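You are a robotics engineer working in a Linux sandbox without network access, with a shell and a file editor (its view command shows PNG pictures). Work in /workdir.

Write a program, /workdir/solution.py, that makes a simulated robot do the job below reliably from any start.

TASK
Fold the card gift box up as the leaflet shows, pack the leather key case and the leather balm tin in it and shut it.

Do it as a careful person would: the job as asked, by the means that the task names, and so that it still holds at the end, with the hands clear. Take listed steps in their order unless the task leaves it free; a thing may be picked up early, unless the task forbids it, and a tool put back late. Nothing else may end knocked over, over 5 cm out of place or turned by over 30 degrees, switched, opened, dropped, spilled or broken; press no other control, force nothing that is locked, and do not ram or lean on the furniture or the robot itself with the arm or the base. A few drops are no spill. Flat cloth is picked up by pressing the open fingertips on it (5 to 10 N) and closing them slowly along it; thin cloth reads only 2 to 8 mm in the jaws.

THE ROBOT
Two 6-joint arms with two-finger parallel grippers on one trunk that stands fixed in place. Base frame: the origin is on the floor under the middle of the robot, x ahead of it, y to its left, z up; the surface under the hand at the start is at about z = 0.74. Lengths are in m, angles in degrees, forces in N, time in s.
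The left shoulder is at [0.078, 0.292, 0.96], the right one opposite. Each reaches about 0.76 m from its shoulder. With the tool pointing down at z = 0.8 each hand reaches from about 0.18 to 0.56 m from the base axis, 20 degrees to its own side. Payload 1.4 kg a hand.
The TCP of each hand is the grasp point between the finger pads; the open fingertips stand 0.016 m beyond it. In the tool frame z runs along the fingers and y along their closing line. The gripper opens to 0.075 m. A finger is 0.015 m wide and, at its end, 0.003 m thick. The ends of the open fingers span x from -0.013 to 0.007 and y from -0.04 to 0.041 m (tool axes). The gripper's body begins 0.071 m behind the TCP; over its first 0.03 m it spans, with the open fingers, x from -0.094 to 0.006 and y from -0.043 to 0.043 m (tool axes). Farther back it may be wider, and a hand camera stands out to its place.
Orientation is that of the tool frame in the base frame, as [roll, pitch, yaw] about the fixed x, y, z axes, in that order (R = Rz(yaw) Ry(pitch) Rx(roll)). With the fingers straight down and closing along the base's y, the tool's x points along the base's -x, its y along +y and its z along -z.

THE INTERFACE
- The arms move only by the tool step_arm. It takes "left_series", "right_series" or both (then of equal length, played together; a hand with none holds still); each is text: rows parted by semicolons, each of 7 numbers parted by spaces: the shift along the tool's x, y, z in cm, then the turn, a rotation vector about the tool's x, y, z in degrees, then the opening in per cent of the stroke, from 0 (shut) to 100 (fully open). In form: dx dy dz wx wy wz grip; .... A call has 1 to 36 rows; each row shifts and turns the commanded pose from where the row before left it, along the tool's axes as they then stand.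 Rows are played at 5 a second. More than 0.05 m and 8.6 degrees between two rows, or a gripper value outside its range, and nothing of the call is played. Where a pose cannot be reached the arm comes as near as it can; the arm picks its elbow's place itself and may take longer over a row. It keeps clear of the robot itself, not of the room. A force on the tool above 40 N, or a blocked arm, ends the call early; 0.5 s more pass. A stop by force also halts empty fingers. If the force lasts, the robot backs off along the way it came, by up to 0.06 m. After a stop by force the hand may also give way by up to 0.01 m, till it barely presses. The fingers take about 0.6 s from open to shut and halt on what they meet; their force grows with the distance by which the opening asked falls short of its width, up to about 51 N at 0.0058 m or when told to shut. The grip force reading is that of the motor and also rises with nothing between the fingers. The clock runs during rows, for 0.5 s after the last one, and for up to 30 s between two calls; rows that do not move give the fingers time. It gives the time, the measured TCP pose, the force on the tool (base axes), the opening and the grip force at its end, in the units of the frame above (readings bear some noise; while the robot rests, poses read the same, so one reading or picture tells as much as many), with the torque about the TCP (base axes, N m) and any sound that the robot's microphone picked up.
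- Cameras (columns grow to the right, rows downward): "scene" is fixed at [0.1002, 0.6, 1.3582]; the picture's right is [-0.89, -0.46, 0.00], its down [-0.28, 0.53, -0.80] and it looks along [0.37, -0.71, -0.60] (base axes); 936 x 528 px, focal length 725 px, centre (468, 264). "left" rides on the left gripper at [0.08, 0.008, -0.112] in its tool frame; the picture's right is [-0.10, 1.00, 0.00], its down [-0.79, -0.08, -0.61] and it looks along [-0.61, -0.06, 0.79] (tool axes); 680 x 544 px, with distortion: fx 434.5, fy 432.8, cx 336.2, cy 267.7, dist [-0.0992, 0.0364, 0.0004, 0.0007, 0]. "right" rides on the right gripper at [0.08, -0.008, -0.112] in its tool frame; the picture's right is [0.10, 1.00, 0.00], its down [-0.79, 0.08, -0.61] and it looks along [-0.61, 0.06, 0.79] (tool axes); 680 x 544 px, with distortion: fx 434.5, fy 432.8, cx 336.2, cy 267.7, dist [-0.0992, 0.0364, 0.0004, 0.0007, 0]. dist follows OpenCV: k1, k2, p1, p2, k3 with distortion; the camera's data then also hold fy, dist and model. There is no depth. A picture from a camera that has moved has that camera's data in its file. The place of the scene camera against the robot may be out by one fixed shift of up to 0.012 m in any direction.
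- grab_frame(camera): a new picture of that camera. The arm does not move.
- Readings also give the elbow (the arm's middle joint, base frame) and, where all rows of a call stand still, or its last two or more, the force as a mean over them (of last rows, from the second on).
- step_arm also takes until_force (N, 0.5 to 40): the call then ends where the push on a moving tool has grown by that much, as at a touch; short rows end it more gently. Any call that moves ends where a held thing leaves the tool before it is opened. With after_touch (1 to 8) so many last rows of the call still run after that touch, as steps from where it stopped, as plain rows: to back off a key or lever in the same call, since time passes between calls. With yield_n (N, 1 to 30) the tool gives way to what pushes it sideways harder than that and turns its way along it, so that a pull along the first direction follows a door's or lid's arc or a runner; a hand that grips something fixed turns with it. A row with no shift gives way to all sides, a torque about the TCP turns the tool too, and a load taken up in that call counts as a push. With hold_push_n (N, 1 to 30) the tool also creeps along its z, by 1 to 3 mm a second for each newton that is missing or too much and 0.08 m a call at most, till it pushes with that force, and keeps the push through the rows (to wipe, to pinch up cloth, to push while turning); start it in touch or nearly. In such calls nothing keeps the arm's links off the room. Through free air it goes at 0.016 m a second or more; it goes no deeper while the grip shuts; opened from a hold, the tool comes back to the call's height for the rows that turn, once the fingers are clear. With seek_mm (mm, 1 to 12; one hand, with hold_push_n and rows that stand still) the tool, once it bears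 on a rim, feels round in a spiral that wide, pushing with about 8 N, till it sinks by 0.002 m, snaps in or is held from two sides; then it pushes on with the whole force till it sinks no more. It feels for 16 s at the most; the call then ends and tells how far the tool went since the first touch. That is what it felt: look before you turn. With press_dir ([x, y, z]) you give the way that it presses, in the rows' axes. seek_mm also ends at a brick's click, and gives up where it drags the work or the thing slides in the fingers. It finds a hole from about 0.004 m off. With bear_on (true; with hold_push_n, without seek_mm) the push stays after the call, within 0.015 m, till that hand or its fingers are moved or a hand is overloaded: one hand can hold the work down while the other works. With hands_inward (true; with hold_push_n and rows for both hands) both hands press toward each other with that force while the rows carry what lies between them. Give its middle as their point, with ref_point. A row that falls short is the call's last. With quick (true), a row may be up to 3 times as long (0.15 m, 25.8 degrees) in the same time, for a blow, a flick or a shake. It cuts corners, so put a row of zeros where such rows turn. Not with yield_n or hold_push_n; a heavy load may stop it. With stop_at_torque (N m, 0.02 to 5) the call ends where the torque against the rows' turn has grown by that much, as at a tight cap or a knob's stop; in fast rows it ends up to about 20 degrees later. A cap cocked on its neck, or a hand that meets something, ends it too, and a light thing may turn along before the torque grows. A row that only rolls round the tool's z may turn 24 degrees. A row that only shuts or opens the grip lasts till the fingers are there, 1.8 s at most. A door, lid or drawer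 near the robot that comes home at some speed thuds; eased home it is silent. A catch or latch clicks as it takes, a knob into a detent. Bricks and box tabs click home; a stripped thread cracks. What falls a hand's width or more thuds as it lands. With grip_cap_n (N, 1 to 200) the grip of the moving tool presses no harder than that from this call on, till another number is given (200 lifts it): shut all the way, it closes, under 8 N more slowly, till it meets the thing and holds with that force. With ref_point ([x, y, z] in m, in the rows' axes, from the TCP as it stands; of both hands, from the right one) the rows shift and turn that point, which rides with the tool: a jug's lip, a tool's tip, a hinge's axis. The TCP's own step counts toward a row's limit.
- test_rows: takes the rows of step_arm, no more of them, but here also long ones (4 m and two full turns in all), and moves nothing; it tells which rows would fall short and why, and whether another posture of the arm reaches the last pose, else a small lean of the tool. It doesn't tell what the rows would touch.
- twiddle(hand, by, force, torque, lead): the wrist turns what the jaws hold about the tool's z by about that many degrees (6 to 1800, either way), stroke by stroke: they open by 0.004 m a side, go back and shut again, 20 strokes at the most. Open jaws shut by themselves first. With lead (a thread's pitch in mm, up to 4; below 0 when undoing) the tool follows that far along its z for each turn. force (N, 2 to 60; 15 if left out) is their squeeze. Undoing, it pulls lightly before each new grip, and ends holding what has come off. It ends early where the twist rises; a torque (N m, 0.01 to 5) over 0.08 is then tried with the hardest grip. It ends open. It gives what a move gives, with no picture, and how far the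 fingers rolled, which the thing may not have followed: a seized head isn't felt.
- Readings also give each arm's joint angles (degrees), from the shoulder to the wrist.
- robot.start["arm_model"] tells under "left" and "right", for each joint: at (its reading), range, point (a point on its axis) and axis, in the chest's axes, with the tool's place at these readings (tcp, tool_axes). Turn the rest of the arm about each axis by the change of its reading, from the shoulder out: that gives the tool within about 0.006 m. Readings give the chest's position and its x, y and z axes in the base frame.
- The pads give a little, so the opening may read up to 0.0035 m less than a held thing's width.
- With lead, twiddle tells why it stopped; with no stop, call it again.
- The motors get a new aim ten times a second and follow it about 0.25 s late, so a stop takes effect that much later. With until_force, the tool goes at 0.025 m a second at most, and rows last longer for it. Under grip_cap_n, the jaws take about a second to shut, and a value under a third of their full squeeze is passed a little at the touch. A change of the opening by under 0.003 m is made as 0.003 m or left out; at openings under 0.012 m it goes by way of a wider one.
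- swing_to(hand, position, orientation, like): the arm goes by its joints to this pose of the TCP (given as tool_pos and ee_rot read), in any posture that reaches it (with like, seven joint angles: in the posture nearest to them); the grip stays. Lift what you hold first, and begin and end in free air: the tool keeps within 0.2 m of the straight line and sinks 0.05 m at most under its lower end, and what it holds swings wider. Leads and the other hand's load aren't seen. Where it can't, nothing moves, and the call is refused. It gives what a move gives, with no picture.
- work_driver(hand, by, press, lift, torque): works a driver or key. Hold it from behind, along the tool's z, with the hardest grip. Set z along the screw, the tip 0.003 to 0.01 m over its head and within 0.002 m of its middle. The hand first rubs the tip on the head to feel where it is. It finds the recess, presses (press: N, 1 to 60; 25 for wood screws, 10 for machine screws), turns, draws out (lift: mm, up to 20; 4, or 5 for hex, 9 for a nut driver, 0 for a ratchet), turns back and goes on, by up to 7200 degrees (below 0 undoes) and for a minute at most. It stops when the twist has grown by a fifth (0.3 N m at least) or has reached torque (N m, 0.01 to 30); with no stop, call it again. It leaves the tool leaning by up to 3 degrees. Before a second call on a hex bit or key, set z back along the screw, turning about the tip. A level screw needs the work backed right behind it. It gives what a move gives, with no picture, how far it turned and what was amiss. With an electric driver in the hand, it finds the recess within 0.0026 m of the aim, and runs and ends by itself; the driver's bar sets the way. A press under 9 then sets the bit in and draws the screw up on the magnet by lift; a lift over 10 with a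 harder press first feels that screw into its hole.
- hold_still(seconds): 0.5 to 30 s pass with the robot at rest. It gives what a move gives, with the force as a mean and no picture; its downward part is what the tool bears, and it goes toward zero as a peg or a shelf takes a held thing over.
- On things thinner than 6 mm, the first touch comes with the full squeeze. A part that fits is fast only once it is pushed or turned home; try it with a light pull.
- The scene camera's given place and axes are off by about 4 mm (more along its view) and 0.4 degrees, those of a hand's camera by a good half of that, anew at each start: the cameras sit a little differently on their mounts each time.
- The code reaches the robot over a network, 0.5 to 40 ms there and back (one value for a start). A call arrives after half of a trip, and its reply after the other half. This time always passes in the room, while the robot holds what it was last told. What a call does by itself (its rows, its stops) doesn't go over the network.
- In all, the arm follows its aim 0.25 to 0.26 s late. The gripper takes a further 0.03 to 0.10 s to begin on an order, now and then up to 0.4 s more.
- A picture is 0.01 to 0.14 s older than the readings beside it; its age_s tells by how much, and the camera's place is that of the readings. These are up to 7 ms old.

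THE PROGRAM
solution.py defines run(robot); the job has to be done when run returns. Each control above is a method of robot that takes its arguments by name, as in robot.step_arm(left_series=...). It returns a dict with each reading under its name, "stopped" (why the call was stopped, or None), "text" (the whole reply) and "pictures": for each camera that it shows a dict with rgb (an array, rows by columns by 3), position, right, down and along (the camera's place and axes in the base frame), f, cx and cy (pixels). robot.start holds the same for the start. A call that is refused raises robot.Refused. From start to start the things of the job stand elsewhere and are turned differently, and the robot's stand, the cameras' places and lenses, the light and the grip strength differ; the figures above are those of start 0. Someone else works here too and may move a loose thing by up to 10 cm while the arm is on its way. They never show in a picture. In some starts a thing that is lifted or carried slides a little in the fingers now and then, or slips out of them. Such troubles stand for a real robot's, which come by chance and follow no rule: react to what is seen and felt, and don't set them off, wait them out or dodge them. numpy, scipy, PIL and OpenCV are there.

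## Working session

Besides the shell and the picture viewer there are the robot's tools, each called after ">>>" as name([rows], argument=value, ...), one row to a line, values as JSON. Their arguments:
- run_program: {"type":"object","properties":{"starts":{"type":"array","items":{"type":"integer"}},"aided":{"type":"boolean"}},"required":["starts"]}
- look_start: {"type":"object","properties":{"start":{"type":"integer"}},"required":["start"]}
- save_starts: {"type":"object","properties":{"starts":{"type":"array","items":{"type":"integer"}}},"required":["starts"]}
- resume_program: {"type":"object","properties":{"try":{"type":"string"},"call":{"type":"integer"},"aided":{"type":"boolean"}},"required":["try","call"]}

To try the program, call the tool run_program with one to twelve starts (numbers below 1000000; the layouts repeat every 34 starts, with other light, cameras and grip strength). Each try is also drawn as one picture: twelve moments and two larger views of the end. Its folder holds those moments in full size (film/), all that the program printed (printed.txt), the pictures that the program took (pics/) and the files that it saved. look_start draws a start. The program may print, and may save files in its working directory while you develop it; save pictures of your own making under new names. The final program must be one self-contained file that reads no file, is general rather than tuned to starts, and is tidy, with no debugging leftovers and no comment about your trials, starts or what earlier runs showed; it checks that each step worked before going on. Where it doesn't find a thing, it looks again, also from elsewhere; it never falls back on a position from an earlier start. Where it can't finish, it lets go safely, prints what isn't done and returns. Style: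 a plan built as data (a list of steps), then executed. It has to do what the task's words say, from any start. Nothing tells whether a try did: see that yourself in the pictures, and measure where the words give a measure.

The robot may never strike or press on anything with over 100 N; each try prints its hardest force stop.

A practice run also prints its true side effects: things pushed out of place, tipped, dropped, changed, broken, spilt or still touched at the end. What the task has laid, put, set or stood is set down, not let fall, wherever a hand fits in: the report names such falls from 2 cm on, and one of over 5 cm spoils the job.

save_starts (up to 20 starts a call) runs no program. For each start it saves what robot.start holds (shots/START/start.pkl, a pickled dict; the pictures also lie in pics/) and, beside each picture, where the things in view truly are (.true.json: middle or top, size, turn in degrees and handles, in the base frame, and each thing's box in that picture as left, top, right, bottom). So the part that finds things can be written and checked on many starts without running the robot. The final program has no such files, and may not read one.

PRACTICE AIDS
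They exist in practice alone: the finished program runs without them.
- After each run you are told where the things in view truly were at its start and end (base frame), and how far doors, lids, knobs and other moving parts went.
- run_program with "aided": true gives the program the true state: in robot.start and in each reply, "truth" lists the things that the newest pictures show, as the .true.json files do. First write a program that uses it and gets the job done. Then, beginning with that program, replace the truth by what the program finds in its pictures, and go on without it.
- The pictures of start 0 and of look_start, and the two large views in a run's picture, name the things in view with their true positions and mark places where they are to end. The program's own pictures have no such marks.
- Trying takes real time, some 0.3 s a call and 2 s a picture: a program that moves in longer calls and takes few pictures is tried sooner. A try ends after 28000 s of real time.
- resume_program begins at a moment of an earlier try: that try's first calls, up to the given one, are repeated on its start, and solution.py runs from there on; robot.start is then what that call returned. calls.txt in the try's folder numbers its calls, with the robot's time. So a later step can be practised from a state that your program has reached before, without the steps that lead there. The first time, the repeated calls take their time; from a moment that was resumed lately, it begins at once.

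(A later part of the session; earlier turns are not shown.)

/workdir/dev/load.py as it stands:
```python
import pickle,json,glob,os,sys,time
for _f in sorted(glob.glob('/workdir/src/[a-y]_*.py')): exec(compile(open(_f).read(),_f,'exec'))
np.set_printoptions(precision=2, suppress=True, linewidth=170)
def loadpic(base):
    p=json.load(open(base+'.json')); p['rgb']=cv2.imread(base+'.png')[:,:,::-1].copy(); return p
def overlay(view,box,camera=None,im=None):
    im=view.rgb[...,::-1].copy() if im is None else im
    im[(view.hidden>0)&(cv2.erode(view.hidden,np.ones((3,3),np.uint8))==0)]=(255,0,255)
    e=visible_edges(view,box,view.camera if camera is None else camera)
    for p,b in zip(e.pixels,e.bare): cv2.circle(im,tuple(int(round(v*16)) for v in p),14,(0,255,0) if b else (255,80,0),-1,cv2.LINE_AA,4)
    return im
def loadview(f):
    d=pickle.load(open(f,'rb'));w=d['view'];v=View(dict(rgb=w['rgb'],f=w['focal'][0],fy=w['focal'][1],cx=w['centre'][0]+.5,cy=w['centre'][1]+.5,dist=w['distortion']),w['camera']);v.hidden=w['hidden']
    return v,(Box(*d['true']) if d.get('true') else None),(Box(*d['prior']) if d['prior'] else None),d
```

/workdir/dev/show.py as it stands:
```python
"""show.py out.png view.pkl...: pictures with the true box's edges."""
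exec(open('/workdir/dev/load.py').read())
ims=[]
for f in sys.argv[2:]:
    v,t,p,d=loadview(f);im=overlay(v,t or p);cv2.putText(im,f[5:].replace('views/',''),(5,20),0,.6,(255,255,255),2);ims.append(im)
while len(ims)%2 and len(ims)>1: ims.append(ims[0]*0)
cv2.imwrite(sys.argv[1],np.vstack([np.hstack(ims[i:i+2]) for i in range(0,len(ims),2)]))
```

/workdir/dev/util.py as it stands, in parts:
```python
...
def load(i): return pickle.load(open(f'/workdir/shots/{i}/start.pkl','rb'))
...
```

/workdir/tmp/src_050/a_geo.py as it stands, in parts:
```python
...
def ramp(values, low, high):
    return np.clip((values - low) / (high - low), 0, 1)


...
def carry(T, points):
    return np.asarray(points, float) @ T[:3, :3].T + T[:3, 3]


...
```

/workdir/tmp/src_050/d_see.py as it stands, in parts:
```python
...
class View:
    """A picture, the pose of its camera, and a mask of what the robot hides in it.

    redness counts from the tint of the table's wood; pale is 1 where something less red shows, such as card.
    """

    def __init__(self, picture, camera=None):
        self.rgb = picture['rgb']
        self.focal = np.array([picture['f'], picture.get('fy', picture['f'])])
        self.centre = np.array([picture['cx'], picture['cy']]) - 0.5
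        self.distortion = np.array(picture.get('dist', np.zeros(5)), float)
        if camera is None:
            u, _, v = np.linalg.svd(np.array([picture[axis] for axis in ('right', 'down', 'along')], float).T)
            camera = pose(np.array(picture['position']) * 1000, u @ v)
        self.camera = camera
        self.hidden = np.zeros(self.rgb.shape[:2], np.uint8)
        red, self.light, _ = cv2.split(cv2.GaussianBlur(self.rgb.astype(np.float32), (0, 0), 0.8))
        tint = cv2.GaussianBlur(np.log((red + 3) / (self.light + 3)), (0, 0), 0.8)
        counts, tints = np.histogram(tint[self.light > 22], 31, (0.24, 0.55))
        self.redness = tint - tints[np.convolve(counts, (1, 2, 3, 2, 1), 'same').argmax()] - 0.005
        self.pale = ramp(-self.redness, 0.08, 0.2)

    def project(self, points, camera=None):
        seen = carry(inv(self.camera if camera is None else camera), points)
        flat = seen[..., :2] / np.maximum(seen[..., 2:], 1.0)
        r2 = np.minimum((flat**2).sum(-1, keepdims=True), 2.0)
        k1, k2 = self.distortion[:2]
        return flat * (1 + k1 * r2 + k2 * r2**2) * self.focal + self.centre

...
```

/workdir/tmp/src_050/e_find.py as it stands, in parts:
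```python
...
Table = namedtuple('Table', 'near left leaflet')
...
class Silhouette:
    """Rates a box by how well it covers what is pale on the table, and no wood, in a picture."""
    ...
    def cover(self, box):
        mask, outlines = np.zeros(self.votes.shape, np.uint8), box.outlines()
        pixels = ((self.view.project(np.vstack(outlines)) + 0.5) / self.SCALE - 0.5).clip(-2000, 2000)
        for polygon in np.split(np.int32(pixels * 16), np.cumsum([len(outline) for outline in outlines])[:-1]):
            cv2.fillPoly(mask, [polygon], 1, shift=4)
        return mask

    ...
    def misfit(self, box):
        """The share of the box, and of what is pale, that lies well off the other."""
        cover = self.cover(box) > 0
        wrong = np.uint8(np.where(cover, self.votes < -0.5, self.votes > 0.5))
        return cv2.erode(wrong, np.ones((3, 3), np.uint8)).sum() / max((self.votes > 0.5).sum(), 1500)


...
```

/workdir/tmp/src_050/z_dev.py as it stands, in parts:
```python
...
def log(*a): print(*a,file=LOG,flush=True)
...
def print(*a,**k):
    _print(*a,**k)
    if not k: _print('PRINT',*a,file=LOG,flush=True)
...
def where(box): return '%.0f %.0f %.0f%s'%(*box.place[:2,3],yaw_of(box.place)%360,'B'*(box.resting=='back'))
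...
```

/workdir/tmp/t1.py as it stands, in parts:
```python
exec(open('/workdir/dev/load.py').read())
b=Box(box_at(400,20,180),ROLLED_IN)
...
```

>>> resume_program(try="050_start1", call=358, aided=true)

```text
start 1: the program ran to its end; ended at 887 s after 24 calls; force stops 0; side effects: none; picture: runs/052_start1/film.png
truly, at the start (base frame, m): card gift box middle [0.355, -0.043, 0.741], turned 174.0 degrees; leather key case middle [0.516, 0.162, 0.75], turned -24.0 degrees; card gift box inside top [0.355, -0.044, 0.743], turned 174.0 degrees; leather balm tin middle [0.388, 0.188, 0.75], turned -76.0 degrees; card gift box right side middle [0.244, -0.031, 0.741], turned to -0.0 degrees (shut 90.0, open 0.0); card gift box right back ear middle [0.235, -0.122, 0.741], turned to 0.0 degrees (shut 90.0, open 0.0); card gift box right front ear middle [0.254, 0.061, 0.741], turned to -0.0 degrees (shut 90.0, open 0.0); card gift box back wall middle [0.346, -0.135, 0.741], turned to -0.0 degrees (shut 90.0, open 0.0); card gift box front wall middle [0.365, 0.049, 0.741], turned to -0.0 degrees (shut 90.0, open 0.0); card gift box wall top middle [0.368, 0.078, 0.741], turned to -0.0 degrees (shut 90.0, open 0.0); card gift box right lid wing middle [0.236, -0.213, 0.741], turned to 0.0 degrees (shut 90.0, open 0.0); card gift box lid middle [0.337, -0.221, 0.741], turned to -0.0 degrees (shut 90.0, open 0.0); card gift box inner wall middle [0.371, 0.106, 0.741], turned to -0.0 degrees (shut 90.0, open 0.0); card gift box left side middle [0.467, -0.054, 0.741], turned to -0.0 degrees (shut 90.0, open 0.0); card gift box left back ear middle [0.457, -0.146, 0.741], turned to 0.0 degrees (shut 90.0, open 0.0); card gift box left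 front ear middle [0.477, 0.038, 0.741], turned to -0.0 degrees (shut 90.0, open 0.0)
truly, at the end (base frame, m): card gift box middle [0.396, 0.015, 0.741], turned 180.0 degrees; card gift box right front ear middle [0.339, 0.078, 0.767], turned to 89.6 degrees (shut 90.0, open 0.0); card gift box wall top middle [0.396, 0.078, 0.793], turned to 82.3 degrees (shut 90.0, open 0.0); card gift box front wall middle [0.396, 0.081, 0.767], turned to 89.5 degrees (shut 90.0, open 0.0)
truly, parts that move: card gift box right side turns from 90 (shut) to 0 (open) degrees: -0 at the start, -0 to 147.5 on the way, 89.8 at the end; card gift box right back ear turns from 90 (shut) to 0 (open) degrees: 0 at the start, -26.4 to 155.8 on the way, 89.9 at the end; card gift box right front ear turns from 90 (shut) to 0 (open) degrees: -0 at the start, -26.1 to 152.2 on the way, 89.6 at the end; card gift box back wall turns from 90 (shut) to 0 (open) degrees: -0 at the start, -3.4 to 90.5 on the way, 87.6 at the end; card gift box front wall turns from 90 (shut) to 0 (open) degrees: -0 at the start, -2.7 to 90.4 on the way, 89.5 at the end; card gift box wall top turns from 90 (shut) to 0 (open) degrees: -0 at the start, -0.1 to 97.6 on the way, 82.3 at the end; card gift box right lid wing turns from 90 (shut) to 0 (open) degrees: 0 at the start, 0 to 159.8 on the way, 93.1 at the end; card gift box lid turns from 90 (shut) to 0 (open) degrees: -0 at the start, -0.4 to 92.8 on the way, 92.8 at the end
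```

```bash
cd /workdir; for r in 051_start2 052_start1; do python3 dev/brief.py $r "shut the box" "zzz" | grep -v chose; done
```

```text
== 051_start2
STEP shut the box call 388 t=908 05:15:02
 390 look L m0.000 s3281 402 22 180 ba=38 li=-0 | err [0 -3] 0.2 ba=38 li=-0 m0.001 
 391 shut:10 L[3 -64 61] a[-3 -1 3] F[4 -1 3] g0.0/36 R[17 257 118] a[-3 0 2] F[3 -1 1] g0.0/40 | 402 19 180 fr=89 to=87 in=92 ba=38 fl=60 s+=89 fe+=90 be+=89 w
 395 shut:12 L[1 -66 51] a[-1 1 3] F[4 -1 19] g0.0/36 R[16 175 67] a[-2 -3 0] F[0 0 1] g0.0/40 | 402 19 180 
 396 swing_lid:5 R[17 7 91] a[-2 -2 5] F[4 4 2] g0.0/40 | 402 19 179 ba=90 li=57 
 397 tuck_flap:6 R[18 9 87] a[0 -3 4] F[-1 0 2] g0.0/40 L[0 -100 92] a[1 0 2] F[8 -5 0] g0.0/36 | 402 19 179 li=60 
 401 tuck_flap:14 L[-1 -41 58] a[1 -7 0] F[-9 0 -3] g0.0/36 R[18 10 85] a[-1 -4 6] F[-1 1 6] g0.0/40 | 402 19 180 ba=87 li=65 fl=121 
 402 tuck_flap:25 R[18 9 78] a[1 -4 -2] F[-1 4 11] g0.0/40 | 402 18 179 ba=85 li=72 fl=118 
 403 tuck_flap:25 R[18 7 69] a[0 -5 -1] F[1 4 12] g0.0/40 | 402 15 179 li=79 fl=114 
 404 shut:18 L[-4 -131 109] a[2 1 1] F[-2 0 0] g0.0/36 R[20 5 49] a[-5 -9 2] F[3 4 15] g0.0/40 | 398 7 179 ba=90 li=93 fl=88 be-=90 
 406 shut:23 R[16 -2 82] a[0 -1 -1] F[0 0 -3] g0.0/40 | 398 8 179 ba=88 
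 409 look L m0.000 s1608 401 12 179 ba=85 li=93 | err [-2 -4] -0.2 ba=88 li=93 m0.001 
STEP end call 409 t=952 05:16:51
 410 withdraw:7 R[164 461 206] a[1 0 1] F[-2 2 2] g0.0/40 L[63 47 154] a[1 -2 -1] F[5 -6 -2] g74.9/0 | 398 8 179 
 411 withdraw:12 R[165 461 206] a[1 0 1] F[0 -1 0] g0.0/41 | 398 8 179 
 412 withdraw:7 L[61 48 155] a[2 -1 -1] F[2 -4 -1] g74.9/0 R[165 462 206] a[1 0 0] F[1 -1 1] g0.0/41 | 398 8 179 
 413 withdraw:12 L[61 48 155] a[2 -1 -1] F[2 -2 -1] g74.9/0 | 398 8 179 
DONE fr=89 to=87 in=92 ba=88 li=93 fl=87 s+=90 fe+=90 be+=90 w+=92 s-=90 fe-=90 be-=90 w-=94

== 052_start1
STEP shut the box call 358 t=836 05:48:04
 360 look L m0.000 s2534 401 22 180 ba=39 li=2 | err [1 -2] 0.4 ba=39 li=-0 m0.000 
 361 shut:10 L[4 -63 60] a[-3 -1 4] F[-6 0 -1] g0.0/40 R[13 258 118] a[0 0 2] F[-1 0 2] g0.0/43 | 402 19 179 fr=90 to=82 in=97 ba=39 fl=60 s+=89 fe+=90 be+=89 w
 365 shut:12 L[3 -66 50] a[-2 2 4] F[2 -1 15] g0.0/40 R[14 175 66] a[0 -2 1] F[-1 1 1] g0.0/43 | 402 19 179 
 366 swing_lid:5 R[14 10 93] a[2 -4 4] F[5 4 2] g0.0/43 | 402 19 180 ba=90 li=55 
 367 tuck_flap:6 R[13 12 90] a[1 -3 3] F[3 0 2] g0.0/43 L[1 -98 96] a[0 1 3] F[3 -1 -1] g0.0/40 | 402 19 180 li=56 
 369 tuck_flap:14 L[0 -36 66] a[0 -10 -2] F[-1 -2 -1] g0.0/40 R[14 12 89] a[1 -3 4] F[0 1 6] g0.0/42 | 402 19 180 ba=89 li=59 fl=126 
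 370 tuck_flap:25 R[14 10 84] a[1 -3 -4] F[2 6 11] g0.0/43 | 402 19 180 li=62 fl=123 
 371 tuck_flap:25 R[14 9 73] a[1 -4 2] F[5 5 12] g0.0/43 | 402 19 180 ba=86 li=75 fl=117 
 372 shut:18 L[-2 -131 108] a[1 -1 2] F[-1 1 -1] g0.0/41 R[14 4 49] a[-1 -8 2] F[3 4 14] g0.0/43 | 399 10 180 ba=90 li=93 fl=88 be+=91 be-=90 
 374 shut:23 R[10 -3 80] a[2 -1 0] F[0 0 -1] g0.0/43 | 400 11 180 ba=88 
 377 look L m0.000 s1357 404 15 180 ba=84 li=94 | err [-4 -5] -0.0 ba=88 li=93 m0.001 
STEP end call 377 t=878 05:49:41
 378 withdraw:7 R[164 464 210] a[2 -1 -1] F[2 -2 -1] g0.0/42 L[64 39 152] a[1 1 0] F[-1 3 0] g74.9/0 | 400 11 180 
 379 withdraw:12 R[164 464 210] a[2 -1 -1] F[1 -1 -1] g0.0/43 | 400 11 180 
 380 withdraw:7 L[65 38 150] a[0 1 1] F[-5 5 2] g74.9/0 R[163 465 210] a[2 -1 0] F[1 -2 -1] g0.0/43 | 400 11 180 
 381 withdraw:12 L[65 38 150] a[0 1 2] F[-1 2 1] g74.9/0 | 400 11 180 
DONE fr=90 to=82 in=97 ba=88 li=93 fl=87 s+=90 fe+=90 be+=90 w+=93 s-=90 fe-=90 be-=90 w-=88
```

View /workdir/runs/051_start2/film.png

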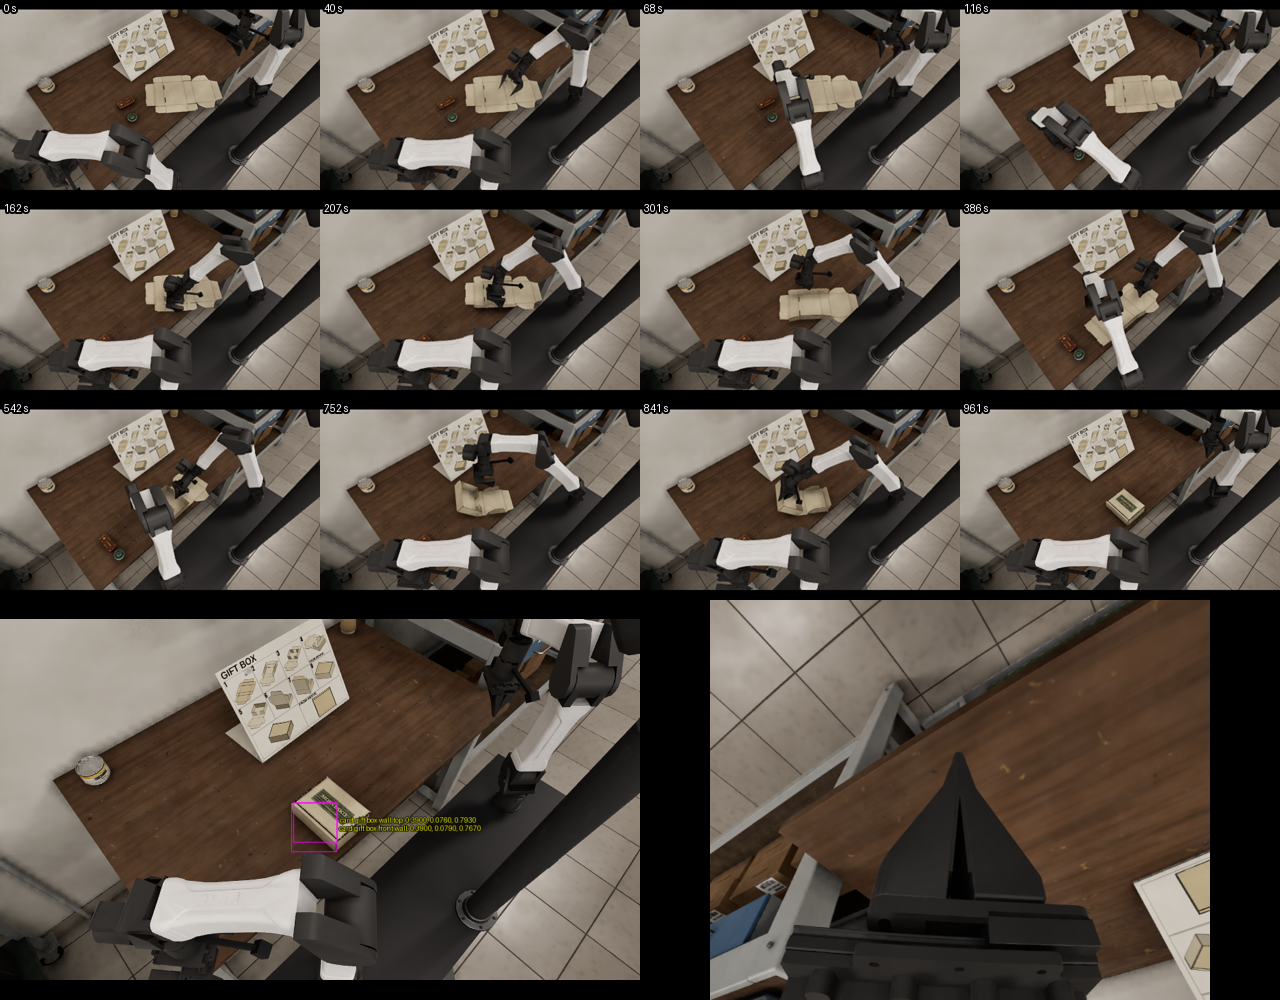

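```bash
cd /workdir; python3 dev/show.py tmp/v.png runs/050_start0/views/278.pkl runs/050_start0/views/324.pkl runs/050_start3/views/237.pkl runs/050_start3/views/284.pkl runs/050_start20/views/276.pkl runs/050_start20/views/302.pkl; python3 -c "
import cv2;i=cv2.imread('/workdir/tmp/v.png');cv2.imwrite('/workdir/tmp/v.png',cv2.resize(i,None,fx=.85,fy=.85,interpolation=cv2.INTER_AREA))"
```

```text
(no output)
```

View /workdir/tmp/v.png

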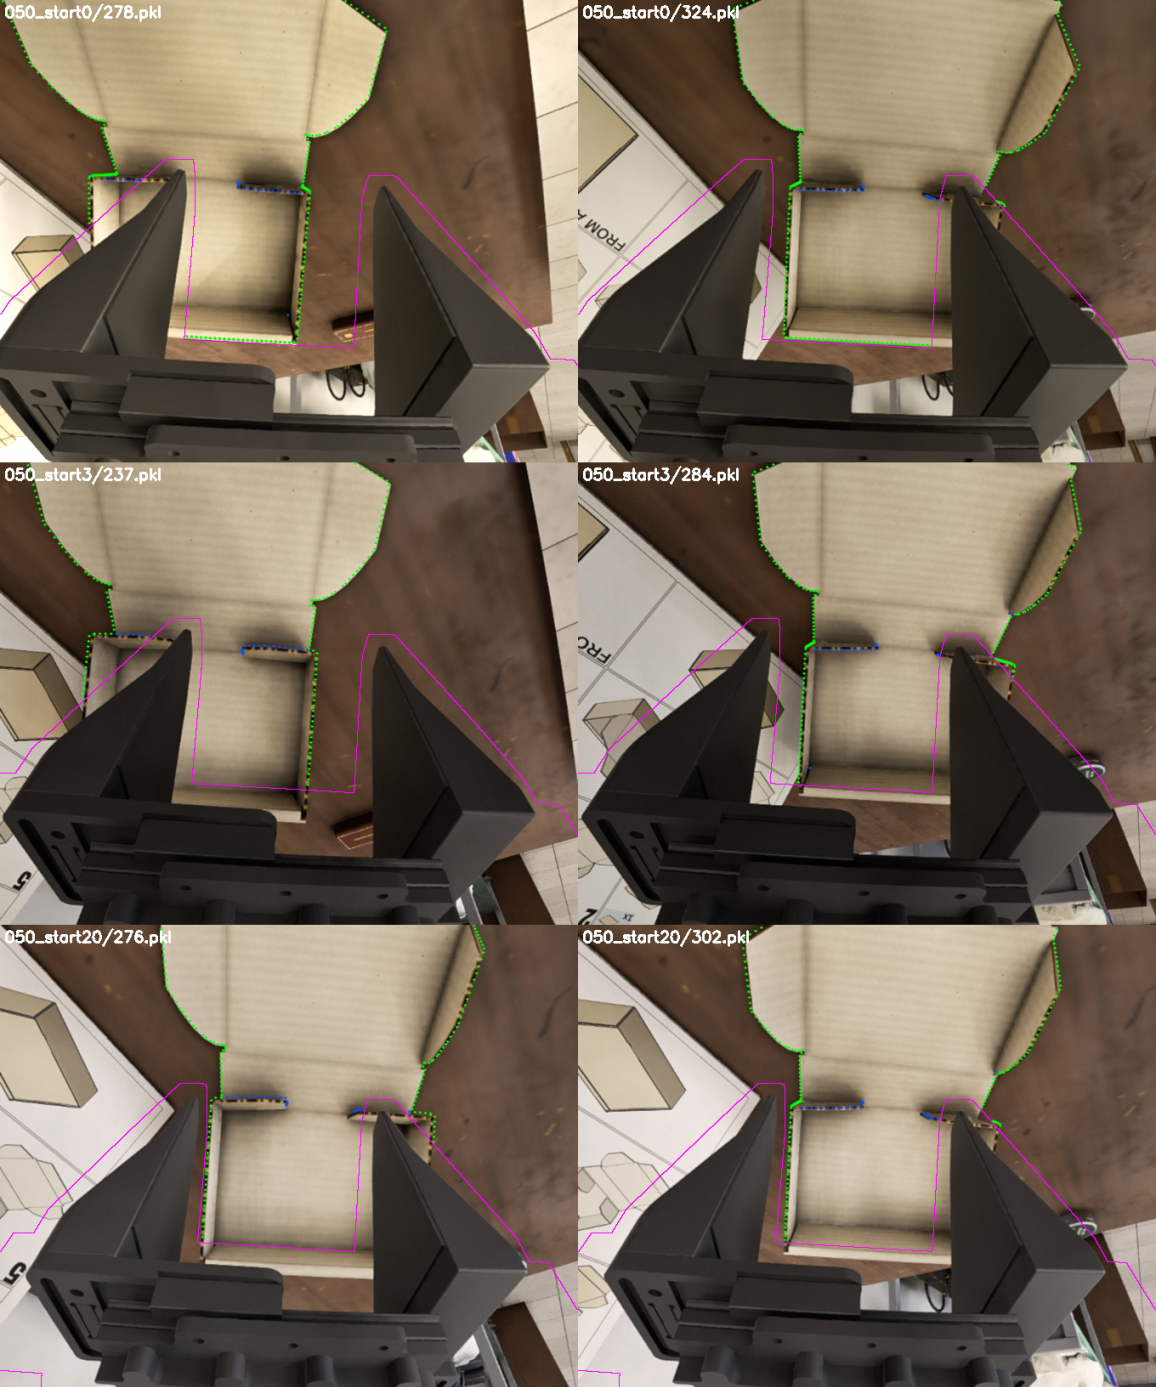

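```bash
cd /workdir; grep -h calibrated runs/050_start{0,3,20,1}/log.txt | cut -c1-130; cat > tmp/t2.py <<'E'
exec(open('/workdir/dev/load.py').read())
ims=[]
for f in sys.argv[1:]:
    v,t,p,d=loadview(f);tb=Table(*d['table']);sil=Silhouette(v,tb,d['things']);c=sil.cover(t)>0
    wrong=cv2.resize(np.uint8(np.where(c,(sil.votes<-.5)*1,(sil.votes>.5)*2)),(680,544),interpolation=0)
    im=v.rgb[...,::-1].copy();im[wrong==1]=(255,0,0);im[wrong==2]=(0,0,255)
    for q in v.project(carry(tb.leaflet,[(0,y,0) for y in range(-215,216,10)])): cv2.circle(im,tuple(np.int32(q)),2,(0,255,0),-1)
    cv2.putText(im,f[5:].replace('views/','')+' %.3f'%sil.misfit(t),(5,20),0,.6,(255,255,255),2);ims.append(im)
i=np.vstack([np.hstack(ims[i:i+2]) for i in range(0,len(ims),2)]);cv2.imwrite('tmp/v.png',cv2.resize(i,None,fx=.7,fy=.7,interpolation=cv2.INTER_AREA))
E
python3 tmp/t2.py runs/050_start0/views/278.pkl runs/050_start0/views/324.pkl runs/050_start3/views/261.pkl runs/050_start20/views/302.pkl
```

```text
  9 calibrated 5 miss 0.56 316 -49 163 table [188 544 616 -72 -8] line 400 gauge [1 -2] -0.3 lens [0. 0. 0.] [0. 0. 0.]
  43 calibrated 16 miss 1.12 321 -49 163 table [192 548 620 -72 -8] line 400 gauge [6 -2] -0.2 lens [-1.5  0.4  0.3] [-4.3  1.7  6
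  9 calibrated 6 miss 0.67 345 -47 208 table [180 592 580 -136 2] line 397 gauge [-3 -3] 0.1 lens [0. 0. 0.] [0. 0. 0.]
  43 calibrated 22 miss 1.13 348 -46 208 table [184 596 584 -132 2] line 400 gauge [-1 -2] 0.2 lens [ 2.1 -1.2 -2.1] [-1.8  0.7 -0
  9 calibrated 4 miss 0.98 323 -164 147 table [184 448 564 -244 2] line 381 gauge [-3 -2] -0.1 lens [0. 0. 0.] [0. 0. 0.]
  43 calibrated 15 miss 1.35 323 -167 147 table [184 444 564 -252 2] line 381 gauge [-3 -5] -0.3 lens [ 1.1 -0.8  0.9] [ 1.5 -1.  
  9 calibrated 5 miss 0.79 357 -46 174 table [232 544 620 -184 -10] line 400 gauge [2 -3] -0.5 lens [0. 0. 0.] [0. 0. 0.]
  43 calibrated 19 miss 1.27 359 -47 174 table [236 544 620 -188 -8] line 400 gauge [3 -4] -0.3 lens [ 1.9  0.1 -1.5] [ 0.2  1.3 -
```

View /workdir/tmp/v.png

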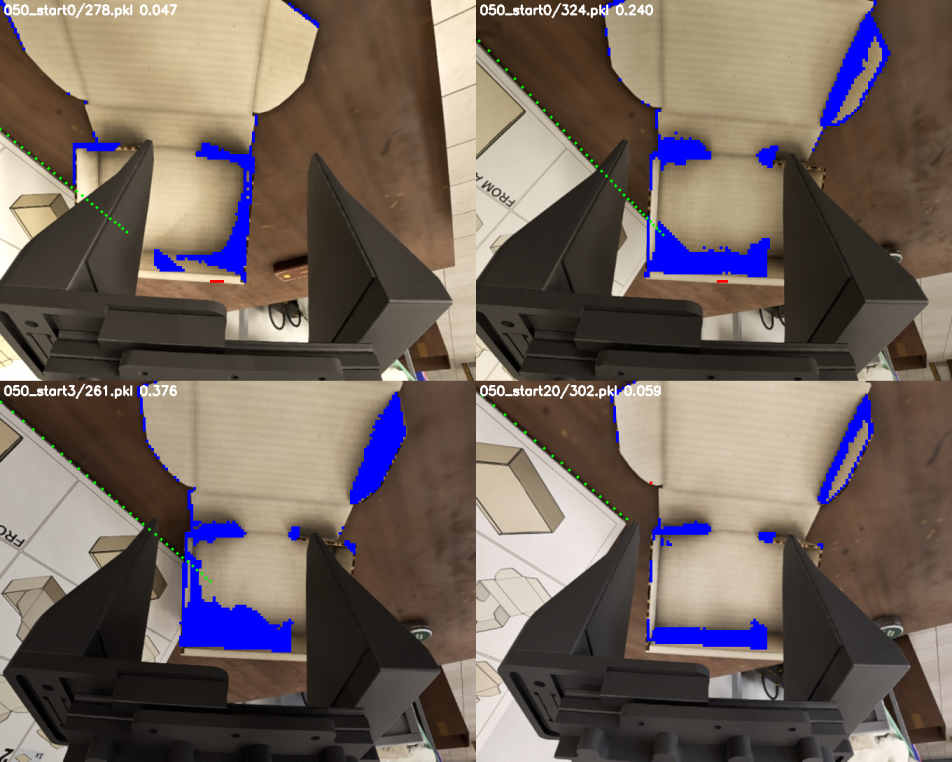

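```bash
cd /workdir; cat > tmp/col.py <<'E'
exec(open('/workdir/dev/load.py').read())
rng=np.random.default_rng(0);R=[]
for f in sorted(glob.glob('runs/050_*/views/*.pkl')+glob.glob('runs/049_*/views/*.pkl')):
    v,t,p,d=loadview(f)
    if not d.get('table') or t is None or int(f[-7:-4])<60: continue
    tb=Table(*d['table']);pale=v.pale;v.pale=np.ones_like(pale);sil=Silhouette(v,tb,d['things']);wood=sil.votes>.5
    v.pale=0*pale;shown=Silhouette(v,tb,d['things']).votes<-.5
    c=sil.cover(t);k=np.ones((5,5),np.uint8)
    card=(cv2.erode(c,k)>0)&shown;wood&=cv2.dilate(c,k)==0
    if card.sum()<300 or wood.sum()<300: continue
    L=np.log(cv2.resize(v.rgb.astype(np.float32),(170,136),interpolation=cv2.INTER_AREA)+3)
    F=np.dstack([L[...,0]-L[...,1],L[...,1]-L[...,2],L[...,1],cv2.resize(v.redness,(170,136),interpolation=cv2.INTER_AREA)])
    R.append((f,F[card][rng.integers(0,card.sum(),400)],F[wood][rng.integers(0,wood.sum(),400)]))
pickle.dump(R,open('tmp/col.pkl','wb'));print(len(R))
E
python3 tmp/col.py; cat > tmp/col2.py <<'E'
import pickle,numpy as np,collections
np.set_printoptions(precision=2,suppress=True,linewidth=170)
R=pickle.load(open('tmp/col.pkl','rb'));D=collections.defaultdict(list)
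for f,c,w in R: D[f.split('/')[1]].append((c,w))
for k,L in D.items():
    c=np.vstack([x[0] for x in L]);w=np.vstack([x[1] for x in L]);m=np.array([np.median(x[1],0) for x in L])
    print(k,len(L),'card rg',np.percentile(c[:,0],[5,50,99]),'gb',np.percentile(c[:,1],[5,50,99]),'g',np.percentile(c[:,2],[1,50]),'| wood rg',np.percentile(w[:,0],[2,50]),'gb',np.percentile(w[:,1],[50,98]),'g',np.percentile(w[:,2],[50,98]),'mode err',np.percentile(m[:,3],[0,100]))
C=np.vstack([c[:,:3]-np.median(w[:,:3],0) for f,c,w in R]);W=np.vstack([w[:,:3]-np.median(w[:,:3],0) for f,c,w in R])
C0=np.vstack([c for f,c,w in R]);W0=np.vstack([w for f,c,w in R])
print('now',(C0[:,3]>-.14).mean(),(W0[:,3]<-.14).mean())
for name,(A,B) in dict(rel=(C,W),absolute=(C0[:,:3],W0[:,:3])).items():
  for a in (0,.3,.5,.7,1):
    out=[]
    for b in (0,.03,.06,.1,.15):
        x,y=A@(1,-a,-b),B@(1,-a,-b);T=np.linspace(np.median(x),np.median(y),60);e=[(x>t).mean()+(y<t).mean() for t in T];i=np.argmin(e);out.append('%.4f@%.2f'%(e[i],T[i]))
    print(name,a,*out)
E
python3 tmp/col2.py
```

```text
527
049_start0 14 card rg [0.07 0.1  0.21] gb [0.16 0.24 0.44] g [3.82 5.03] | wood rg [0.25 0.31] gb [0.35 0.46] g [4.11 4.38] mode err [-0.02  0.02]
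049_start1 9 card rg [0.06 0.08 0.14] gb [0.17 0.21 0.3 ] g [4.08 5.08] | wood rg [0.22 0.28] gb [0.3 0.4] g [4.07 4.38] mode err [-0.    0.02]
049_start23 14 card rg [0.05 0.06 0.18] gb [0.12 0.15 0.38] g [3.61 5.07] | wood rg [0.16 0.27] gb [0.26 0.35] g [4.11 4.48] mode err [-0.06  0.  ]
049_start24 6 card rg [0.04 0.05 0.07] gb [0.1  0.12 0.17] g [4.98 5.28] | wood rg [0.22 0.26] gb [0.28 0.32] g [4.37 4.53] mode err [-0.01  0.01]
049_start26 17 card rg [0.05 0.08 0.21] gb [0.11 0.16 0.34] g [3.85 4.93] | wood rg [0.28 0.33] gb [0.31 0.36] g [3.99 4.35] mode err [-0.01  0.01]
049_start27 18 card rg [0.04 0.06 0.16] gb [0.1  0.13 0.29] g [4.23 5.16] | wood rg [0.27 0.31] gb [0.3  0.35] g [4.28 4.49] mode err [-0.    0.01]
049_start3 5 card rg [0.07 0.1  0.21] gb [0.15 0.18 0.25] g [4.88 5.15] | wood rg [0.25 0.34] gb [0.31 0.44] g [4.13 4.32] mode err [-0.01  0.  ]
049_start9 16 card rg [0.06 0.1  0.22] gb [0.13 0.17 0.35] g [3.78 5.04] | wood rg [0.22 0.32] gb [0.31 0.37] g [4.13 4.33] mode err [-0.01  0.01]
050_start0 49 card rg [0.07 0.11 0.5 ] gb [0.18 0.25 0.54] g [3.44 5.  ] | wood rg [0.24 0.31] gb [0.35 0.46] g [4.14 4.48] mode err [-0.06  0.03]
050_start1 35 card rg [0.07 0.1  0.24] gb [0.17 0.22 0.44] g [3.52 4.93] | wood rg [0.22 0.28] gb [0.3 0.4] g [4.   4.31] mode err [-0.03  0.03]
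050_start10 44 card rg [0.03 0.08 0.49] gb [0.14 0.2  0.5 ] g [3.3 5. ] | wood rg [0.23 0.3 ] gb [0.35 0.43] g [4.12 4.44] mode err [-0.01  0.01]
050_start2 42 card rg [0.09 0.12 0.5 ] gb [0.15 0.2  0.49] g [3.22 4.87] | wood rg [0.29 0.36] gb [0.34 0.42] g [4.   4.22] mode err [-0.01  0.02]
050_start20 28 card rg [0.04 0.08 0.18] gb [0.1  0.13 0.3 ] g [4.09 5.23] | wood rg [0.19 0.27] gb [0.22 0.32] g [4.35 4.65] mode err [-0.03  0.  ]
050_start23 37 card rg [0.05 0.07 0.26] gb [0.12 0.16 0.44] g [3.27 5.01] | wood rg [0.16 0.26] gb [0.25 0.35] g [4.11 4.43] mode err [-0.05 -0.  ]
050_start24 41 card rg [0.04 0.06 0.42] gb [0.11 0.15 0.39] g [3.54 5.13] | wood rg [0.23 0.27] gb [0.28 0.33] g [4.3  4.58] mode err [-0.01  0.01]
050_start26 31 card rg [0.05 0.09 0.26] gb [0.12 0.17 0.4 ] g [3.57 4.9 ] | wood rg [0.28 0.33] gb [0.31 0.36] g [3.94 4.42] mode err [-0.01  0.01]
050_start27 37 card rg [0.04 0.07 0.24] gb [0.1  0.15 0.38] g [3.79 5.13] | wood rg [0.26 0.31] gb [0.3  0.35] g [4.28 4.48] mode err [-0.01  0.01]
050_start3 30 card rg [0.08 0.14 0.29] gb [0.16 0.21 0.37] g [3.9  5.09] | wood rg [0.22 0.36] gb [0.3  0.43] g [4.15 4.5 ] mode err [-0.09  0.02]
050_start31 17 card rg [0.04 0.06 0.16] gb [0.1  0.13 0.25] g [4.03 5.18] | wood rg [0.23 0.27] gb [0.23 0.28] g [4.33 4.57] mode err [-0.01  0.01]
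050_start9 37 card rg [0.06 0.1  0.26] gb [0.13 0.18 0.39] g [3.67 5.  ] | wood rg [0.22 0.33] gb [0.31 0.37] g [4.11 4.34] mode err [-0.01  0.03]
now 0.04447817836812144 0.0022248576850094877
rel 0 0.0296@-0.10 0.0327@-0.10 0.0361@-0.10 0.0404@-0.11 0.0456@-0.12
rel 0.3 0.0149@-0.08 0.0175@-0.09 0.0208@-0.09 0.0268@-0.09 0.0347@-0.09
rel 0.5 0.0111@-0.07 0.0124@-0.08 0.0149@-0.08 0.0194@-0.08 0.0271@-0.08
rel 0.7 0.0113@-0.08 0.0121@-0.07 0.0133@-0.07 0.0161@-0.07 0.0223@-0.08
rel 1 0.0396@-0.05 0.0182@-0.06 0.0161@-0.07 0.0174@-0.07 0.0210@-0.07
absolute 0 0.0518@0.20 0.0479@0.07 0.0499@-0.06 0.0541@-0.23 0.0599@-0.45
absolute 0.3 0.0308@0.14 0.0279@-0.00 0.0297@-0.13 0.0360@-0.30 0.0457@-0.52
absolute 0.5 0.0270@0.09 0.0206@-0.05 0.0211@-0.18 0.0266@-0.35 0.0372@-0.57
absolute 0.7 0.0425@0.03 0.0232@-0.11 0.0204@-0.23 0.0235@-0.41 0.0323@-0.62
absolute 1 0.1552@-0.05 0.0712@-0.19 0.0412@-0.33 0.0341@-0.50 0.0376@-0.71
```

```bash
cd /workdir; cat > tmp/col3.py <<'E'
import pickle,numpy as np,collections
np.set_printoptions(precision=3,suppress=True,linewidth=170)
R=pickle.load(open('tmp/col.pkl','rb'));D=collections.defaultdict(list)
for f,c,w in R:
    if '050' in f and int(f[-7:-4])<320: D[f.split('/')[1]].append((c,w))
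for a in (.5,.6):
  for k,L in D.items():
    h=lambda F:F[:,0]-a*F[:,1]
    m=np.array([np.median(h(x[1])) for x in L]);c=np.hstack([h(x[0])-y for x,y in zip(L,m)]);w=np.hstack([h(x[1])-y for x,y in zip(L,m)])
    print(a,k,'wood med',np.percentile(m,[0,100]),'card abs 99',np.percentile(np.hstack([h(x[0]) for x in L]),99).round(3),'rel card',np.percentile(c,[50,95,99.5]),'rel wood',np.percentile(w,[.5,5]))
E
python3 tmp/col3.py
```

```text
0.5 050_start0 wood med [0.128 0.144] card abs 99 0.01 rel card [-0.15  -0.132 -0.111] rel wood [-0.037 -0.021]
0.5 050_start1 wood med [0.111 0.163] card abs 99 0.025 rel card [-0.152 -0.135 -0.109] rel wood [-0.052 -0.029]
0.5 050_start10 wood med [0.112 0.152] card abs 99 0.013 rel card [-0.157 -0.142 -0.123] rel wood [-0.044 -0.025]
0.5 050_start2 wood med [0.181 0.192] card abs 99 0.059 rel card [-0.163 -0.146 -0.109] rel wood [-0.049 -0.028]
0.5 050_start20 wood med [0.137 0.177] card abs 99 0.042 rel card [-0.149 -0.13  -0.112] rel wood [-0.057 -0.029]
0.5 050_start23 wood med [0.125 0.14 ] card abs 99 0.018 rel card [-0.144 -0.13  -0.099] rel wood [-0.056 -0.034]
0.5 050_start24 wood med [0.124 0.131] card abs 99 0.004 rel card [-0.141 -0.132 -0.112] rel wood [-0.048 -0.019]
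0.5 050_start26 wood med [0.161 0.189] card abs 99 0.052 rel card [-0.172 -0.142 -0.11 ] rel wood [-0.046 -0.025]
0.5 050_start27 wood med [0.151 0.161] card abs 99 0.028 rel card [-0.16  -0.142 -0.119] rel wood [-0.039 -0.02 ]
0.5 050_start3 wood med [0.162 0.251] card abs 99 0.115 rel card [-0.162 -0.134 -0.107] rel wood [-0.056 -0.035]
0.5 050_start31 wood med [0.148 0.167] card abs 99 0.034 rel card [-0.159 -0.139 -0.105] rel wood [-0.035 -0.02 ]
0.5 050_start9 wood med [0.152 0.188] card abs 99 0.05 rel card [-0.159 -0.139 -0.116] rel wood [-0.055 -0.03 ]
0.6 050_start0 wood med [0.094 0.108] card abs 99 -0.02 rel card [-0.138 -0.127 -0.114] rel wood [-0.033 -0.018]
0.6 050_start1 wood med [0.08  0.133] card abs 99 0.001 rel card [-0.144 -0.128 -0.11 ] rel wood [-0.055 -0.027]
0.6 050_start10 wood med [0.078 0.114] card abs 99 -0.014 rel card [-0.141 -0.128 -0.116] rel wood [-0.046 -0.023]
0.6 050_start2 wood med [0.15  0.159] card abs 99 0.033 rel card [-0.148 -0.134 -0.11 ] rel wood [-0.053 -0.028]
0.6 050_start20 wood med [0.115 0.148] card abs 99 0.018 rel card [-0.141 -0.129 -0.116] rel wood [-0.051 -0.025]
0.6 050_start23 wood med [0.103 0.114] card abs 99 -0.007 rel card [-0.134 -0.122 -0.106] rel wood [-0.053 -0.028]
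0.6 050_start24 wood med [0.097 0.102] card abs 99 -0.013 rel card [-0.127 -0.117 -0.111] rel wood [-0.054 -0.019]
0.6 050_start26 wood med [0.132 0.156] card abs 99 0.026 rel card [-0.158 -0.134 -0.111] rel wood [-0.049 -0.026]
0.6 050_start27 wood med [0.122 0.132] card abs 99 0.004 rel card [-0.144 -0.132 -0.118] rel wood [-0.04 -0.02]
0.6 050_start3 wood med [0.139 0.215] card abs 99 0.086 rel card [-0.154 -0.131 -0.113] rel wood [-0.043 -0.027]
0.6 050_start31 wood med [0.126 0.143] card abs 99 0.014 rel card [-0.149 -0.133 -0.113] rel wood [-0.035 -0.019]
0.6 050_start9 wood med [0.126 0.155] card abs 99 0.026 rel card [-0.145 -0.13  -0.114] rel wood [-0.047 -0.025]
```

```bash
cd /workdir; (OMP_NUM_THREADS=1 python3 dev/ev.py 050 > tmp/ev_old.txt; tail -1 tmp/ev_old.txt); python3 - <<'E'
p='src/d_see.py';s=open(p).read()
a=s.index("        red, self.light, _ = cv2.split");b=s.index("    def project(self")
s=s[:a]+'''        red, self.light, blue = cv2.split(cv2.GaussianBlur(self.rgb.astype(np.float32), (0, 0), 0.8))
        tint = cv2.GaussianBlur(np.log((red + 3) / (self.light + 3)), (0, 0), 0.8)
        hue = tint - 0.6 * cv2.GaussianBlur(np.log((self.light + 3) / (blue + 3)), (0, 0), 0.8)
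        counts, hues = np.histogram(hue[self.light > 22], 45, (-0.15, 0.3))
        paler = np.convolve(counts, [0] * 9 + [1] * 9)[:len(counts)]
        wood = hues[(np.convolve(counts, (1, 2, 3, 2, 1), 'same') * paler).argmax()] + 0.005
        self.redness = tint - np.median(tint[abs(hue - wood) < 0.02])
        self.pale = ramp(wood - hue, 0.05, 0.105)

'''+s[b:]
s=s.replace("redness counts from the tint of the table's wood; pale is 1 where something less red shows, such as card.",
"redness counts from the tint of the table's wood; pale is 1 where something of a less red hue shows, such as\n    card in light or shade. The wood's hue is the one that is common and has much that is paler beside it.")
s=s.replace("def __init__(self, picture, camera=None):","def __init__(self, picture, camera):")
a=s.index("        if camera is None:\n            u, _, v");b=s.index("        self.camera = camera")
s=s[:a]+s[b:]
open(p,'w').write(s)
E
cat > tmp/t3.py <<'E'
exec(open('/workdir/dev/load.py').read())
M=[]
for f in sorted(glob.glob('runs/050_*/views/*.pkl')):
    v,t,p,d=loadview(f)
    if not d.get('table') or t is None or int(f[-7:-4])<60: continue
    M.append((Silhouette(v,Table(*d['table']),d['things']).misfit(t),f[9:-4].replace('/views/',':')))
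print(np.percentile([m for m,f in M],[50,90,97]));print(' '.join('%s %.3f'%(f,m) for m,f in M if m>.01))
E
python3 tmp/t3.py
```

```text
403 looks 126 bad; median err 2.3, time 1.0 s
[0.   0.01 0.09]
start0:382 0.062 start0:384 0.105 start0:413 0.037 start0:415 0.037 start0:430 0.090 start0:433 0.037 start0:436 0.070 start0:442 0.092 start0:444 0.072 start0:447 0.063 start0:450 0.058 start0:453 0.012 start0:456 0.087 start1:342 0.058 start1:344 0.104 start10:370 0.072 start10:372 0.097 start10:436 0.226 start10:442 0.063 start10:444 0.076 start10:450 0.064 start2:373 0.066 start2:375 0.109 start2:412 0.012 start2:435 0.045 start2:437 0.035 start2:439 0.041 start2:444 0.034 start2:446 0.038 start23:340 0.069 start23:342 0.109 start23:398 0.025 start23:400 0.020 start24:060 0.038 start24:070 0.163 start24:368 0.074 start24:370 0.098 start24:423 0.150 start24:429 0.077 start24:431 0.073 start24:433 0.171 start26:336 0.071 start26:338 0.100 start27:350 0.067 start27:352 0.107 start9:354 0.061 start9:356 0.105
```

```bash
cd /workdir; OMP_NUM_THREADS=1 python3 dev/ev.py 050 > tmp/ev_new.txt; tail -1 tmp/ev_new.txt; grep -v "'lid'" tmp/ev_new.txt | cut -c5-90 | awk '{printf "%s | ", $0} NR%2==0{print ""}' | head -50
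```

```text
403 looks 98 bad; median err 2.1, time 0.9 s
start0:215 0 [ 1. -1.] 0.3 {'front': -10, 'top': -43, 'inner': -32} m0.000 q0.55 | start0:264 0 [ 1. -4.] -0.6 {'wing+': -13} m0.000 q0.57 | 
start0:278 0 [-0. -7.] -0.2 {'wing+': -17} m0.000 q0.47 | start0:283 0 [ 2. -6.] 0.2 {'wing+': -19} m0.000 q0.50 | 
start0:286 0 [-1. -5.] -0.2 {'wing+': -14} m0.000 q0.59 | start0:300 0 [-1. -7.] 0.2 {'wing+': -12} m0.000 q0.46 | 
start0:308 0 [-0. -7.] -0.3 {'wing+': 4} m0.000 q0.59 | start1:207 0 [ 1. -0.] 0.2 {'front': -11} m0.000 q0.57 | 
start10:228 0 [ 0. -1.] -0.2 {'front': -11} m0.000 q0.42 | start10:277 0 [ 4. -5.] -1.0 {'wing+': 6} m0.000 q0.57 | 
start10:317 0 [ 1. -2.] 0.4 {'wing-': -10} m0.000 q0.53 | start2:243 0 [ 0. -3.] 0.1 {'front': -18} m0.000 q0.57 | 
start2:290 0 [ 3. -7.] -1.5 {'wing+': 7} m0.000 q0.61 | start20:209 0 [-1. -6.] 0.0 {'front': -8} m0.000 q0.47 | 
start20:211 0 [ 1. -4.] 0.0 {'front': -9, 'top': -49, 'inner': -32} m0.000 q0.55 | start20:260 0 [ 3. -6.] -1.0 {'wing+': 4} m0.000 q0.62 | 
start20:299 0 [ 6. -7.] 0.1 {'wing-': -21} m0.000 q0.48 | start20:311 0 [  -5. -128.] 0.0 {'wing-': -29} m0.315 q0.20 | 
start20:313 0 [-7. 15.] 0.1 {'wing-': -11} m0.151 q0.17 | start20:315 0 [-93.  15.] -88.2 {'wing-': 11} m0.000 q0.34 | 
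start20:320 0 [-4. 75.] -89.8 {'wing-': -26} m0.369 q0.04 | start23:218 0 [3. 3.] 0.4 {'front': -12} m0.000 q0.55 | 
start23:292 0 [-4.  0.] 1.6 {'wing-': 9} m0.000 q0.57 | start24:056 0 [-1. -2.] -0.1 {} m0.031 q0.72 | 
start24:248 0 [1. 2.] 0.1 {'front': -12} m0.000 q0.44 | start24:250 0 [ 1. -3.] -0.3 {'front': -8, 'top': -45, 'inner': -34} m0.000 q0.45 | 
start24:296 0 [ 5. -4.] -0.9 {'wing+': 7} m0.000 q0.62 | start26:211 0 [0. 1.] -0.2 {'front': -10} m0.000 q0.45 | 
start27:095 0 [0. 1.] 0.0 {'side-': 3} m0.010 q0.59 | start27:227 0 [ 1. -0.] 0.2 {'front': -10} m0.000 q0.46 | 
start27:229 0 [ 2. -2.] 0.0 {'front': -16, 'top': -43, 'inner': -32} m0.000 q0.45 | start27:272 0 [ 4. -5.] 0.1 {'wing+': 3} m0.000 q0.62 | 
start3:213 0 [ 1. -3.] 0.1 {'front': -9, 'top': -56, 'inner': -27} m0.000 q0.51 | start3:259 0 [ 4. -4.] -1.7 {'wing+': 9} m0.000 q0.56 | 
start3:271 0 [-0.  2.] -1.7 {'wing-': -2} m0.000 q0.46 | start3:293 0 [-1.  8.] -0.2 {'wing-': 64} m0.047 q0.16 | 
start3:299 0 [-5. -1.] -1.1 {'wing-': 16} m0.210 q0.23 | start3:301 0 [-4. -6.] 0.2 {'wing-': 15} m0.114 q0.22 | 
start3:303 0 [-4. -2.] -1.2 {'wing-': 20} m0.215 q0.25 | start3:312 0 [6. 0.] -2.3 {'wing-': -3} m0.021 q0.34 | 
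start3:319 0 [-1. -3.] 3.2 {'flap': 36} m0.112 q0.24 | start3:322 0 [-2. -0.] -0.5 {'flap': 0} m0.050 q0.40 | 
start3:328 0 [ 8. -5.] 8.7 {'flap': 33} m0.087 q0.10 | start31:211 0 [1. 2.] -0.0 {'front': -13} m0.000 q0.42 | 
start31:213 0 [ 3. -1.] -0.4 {'front': -10, 'top': -29, 'inner': -41} m0.000 q0.54 | start9:225 0 [-1. -1.] -0.2 {'front': -10} m0.000 q0.51 | 
looks 98 bad; median err 2.1, time 0.9 s | 
```

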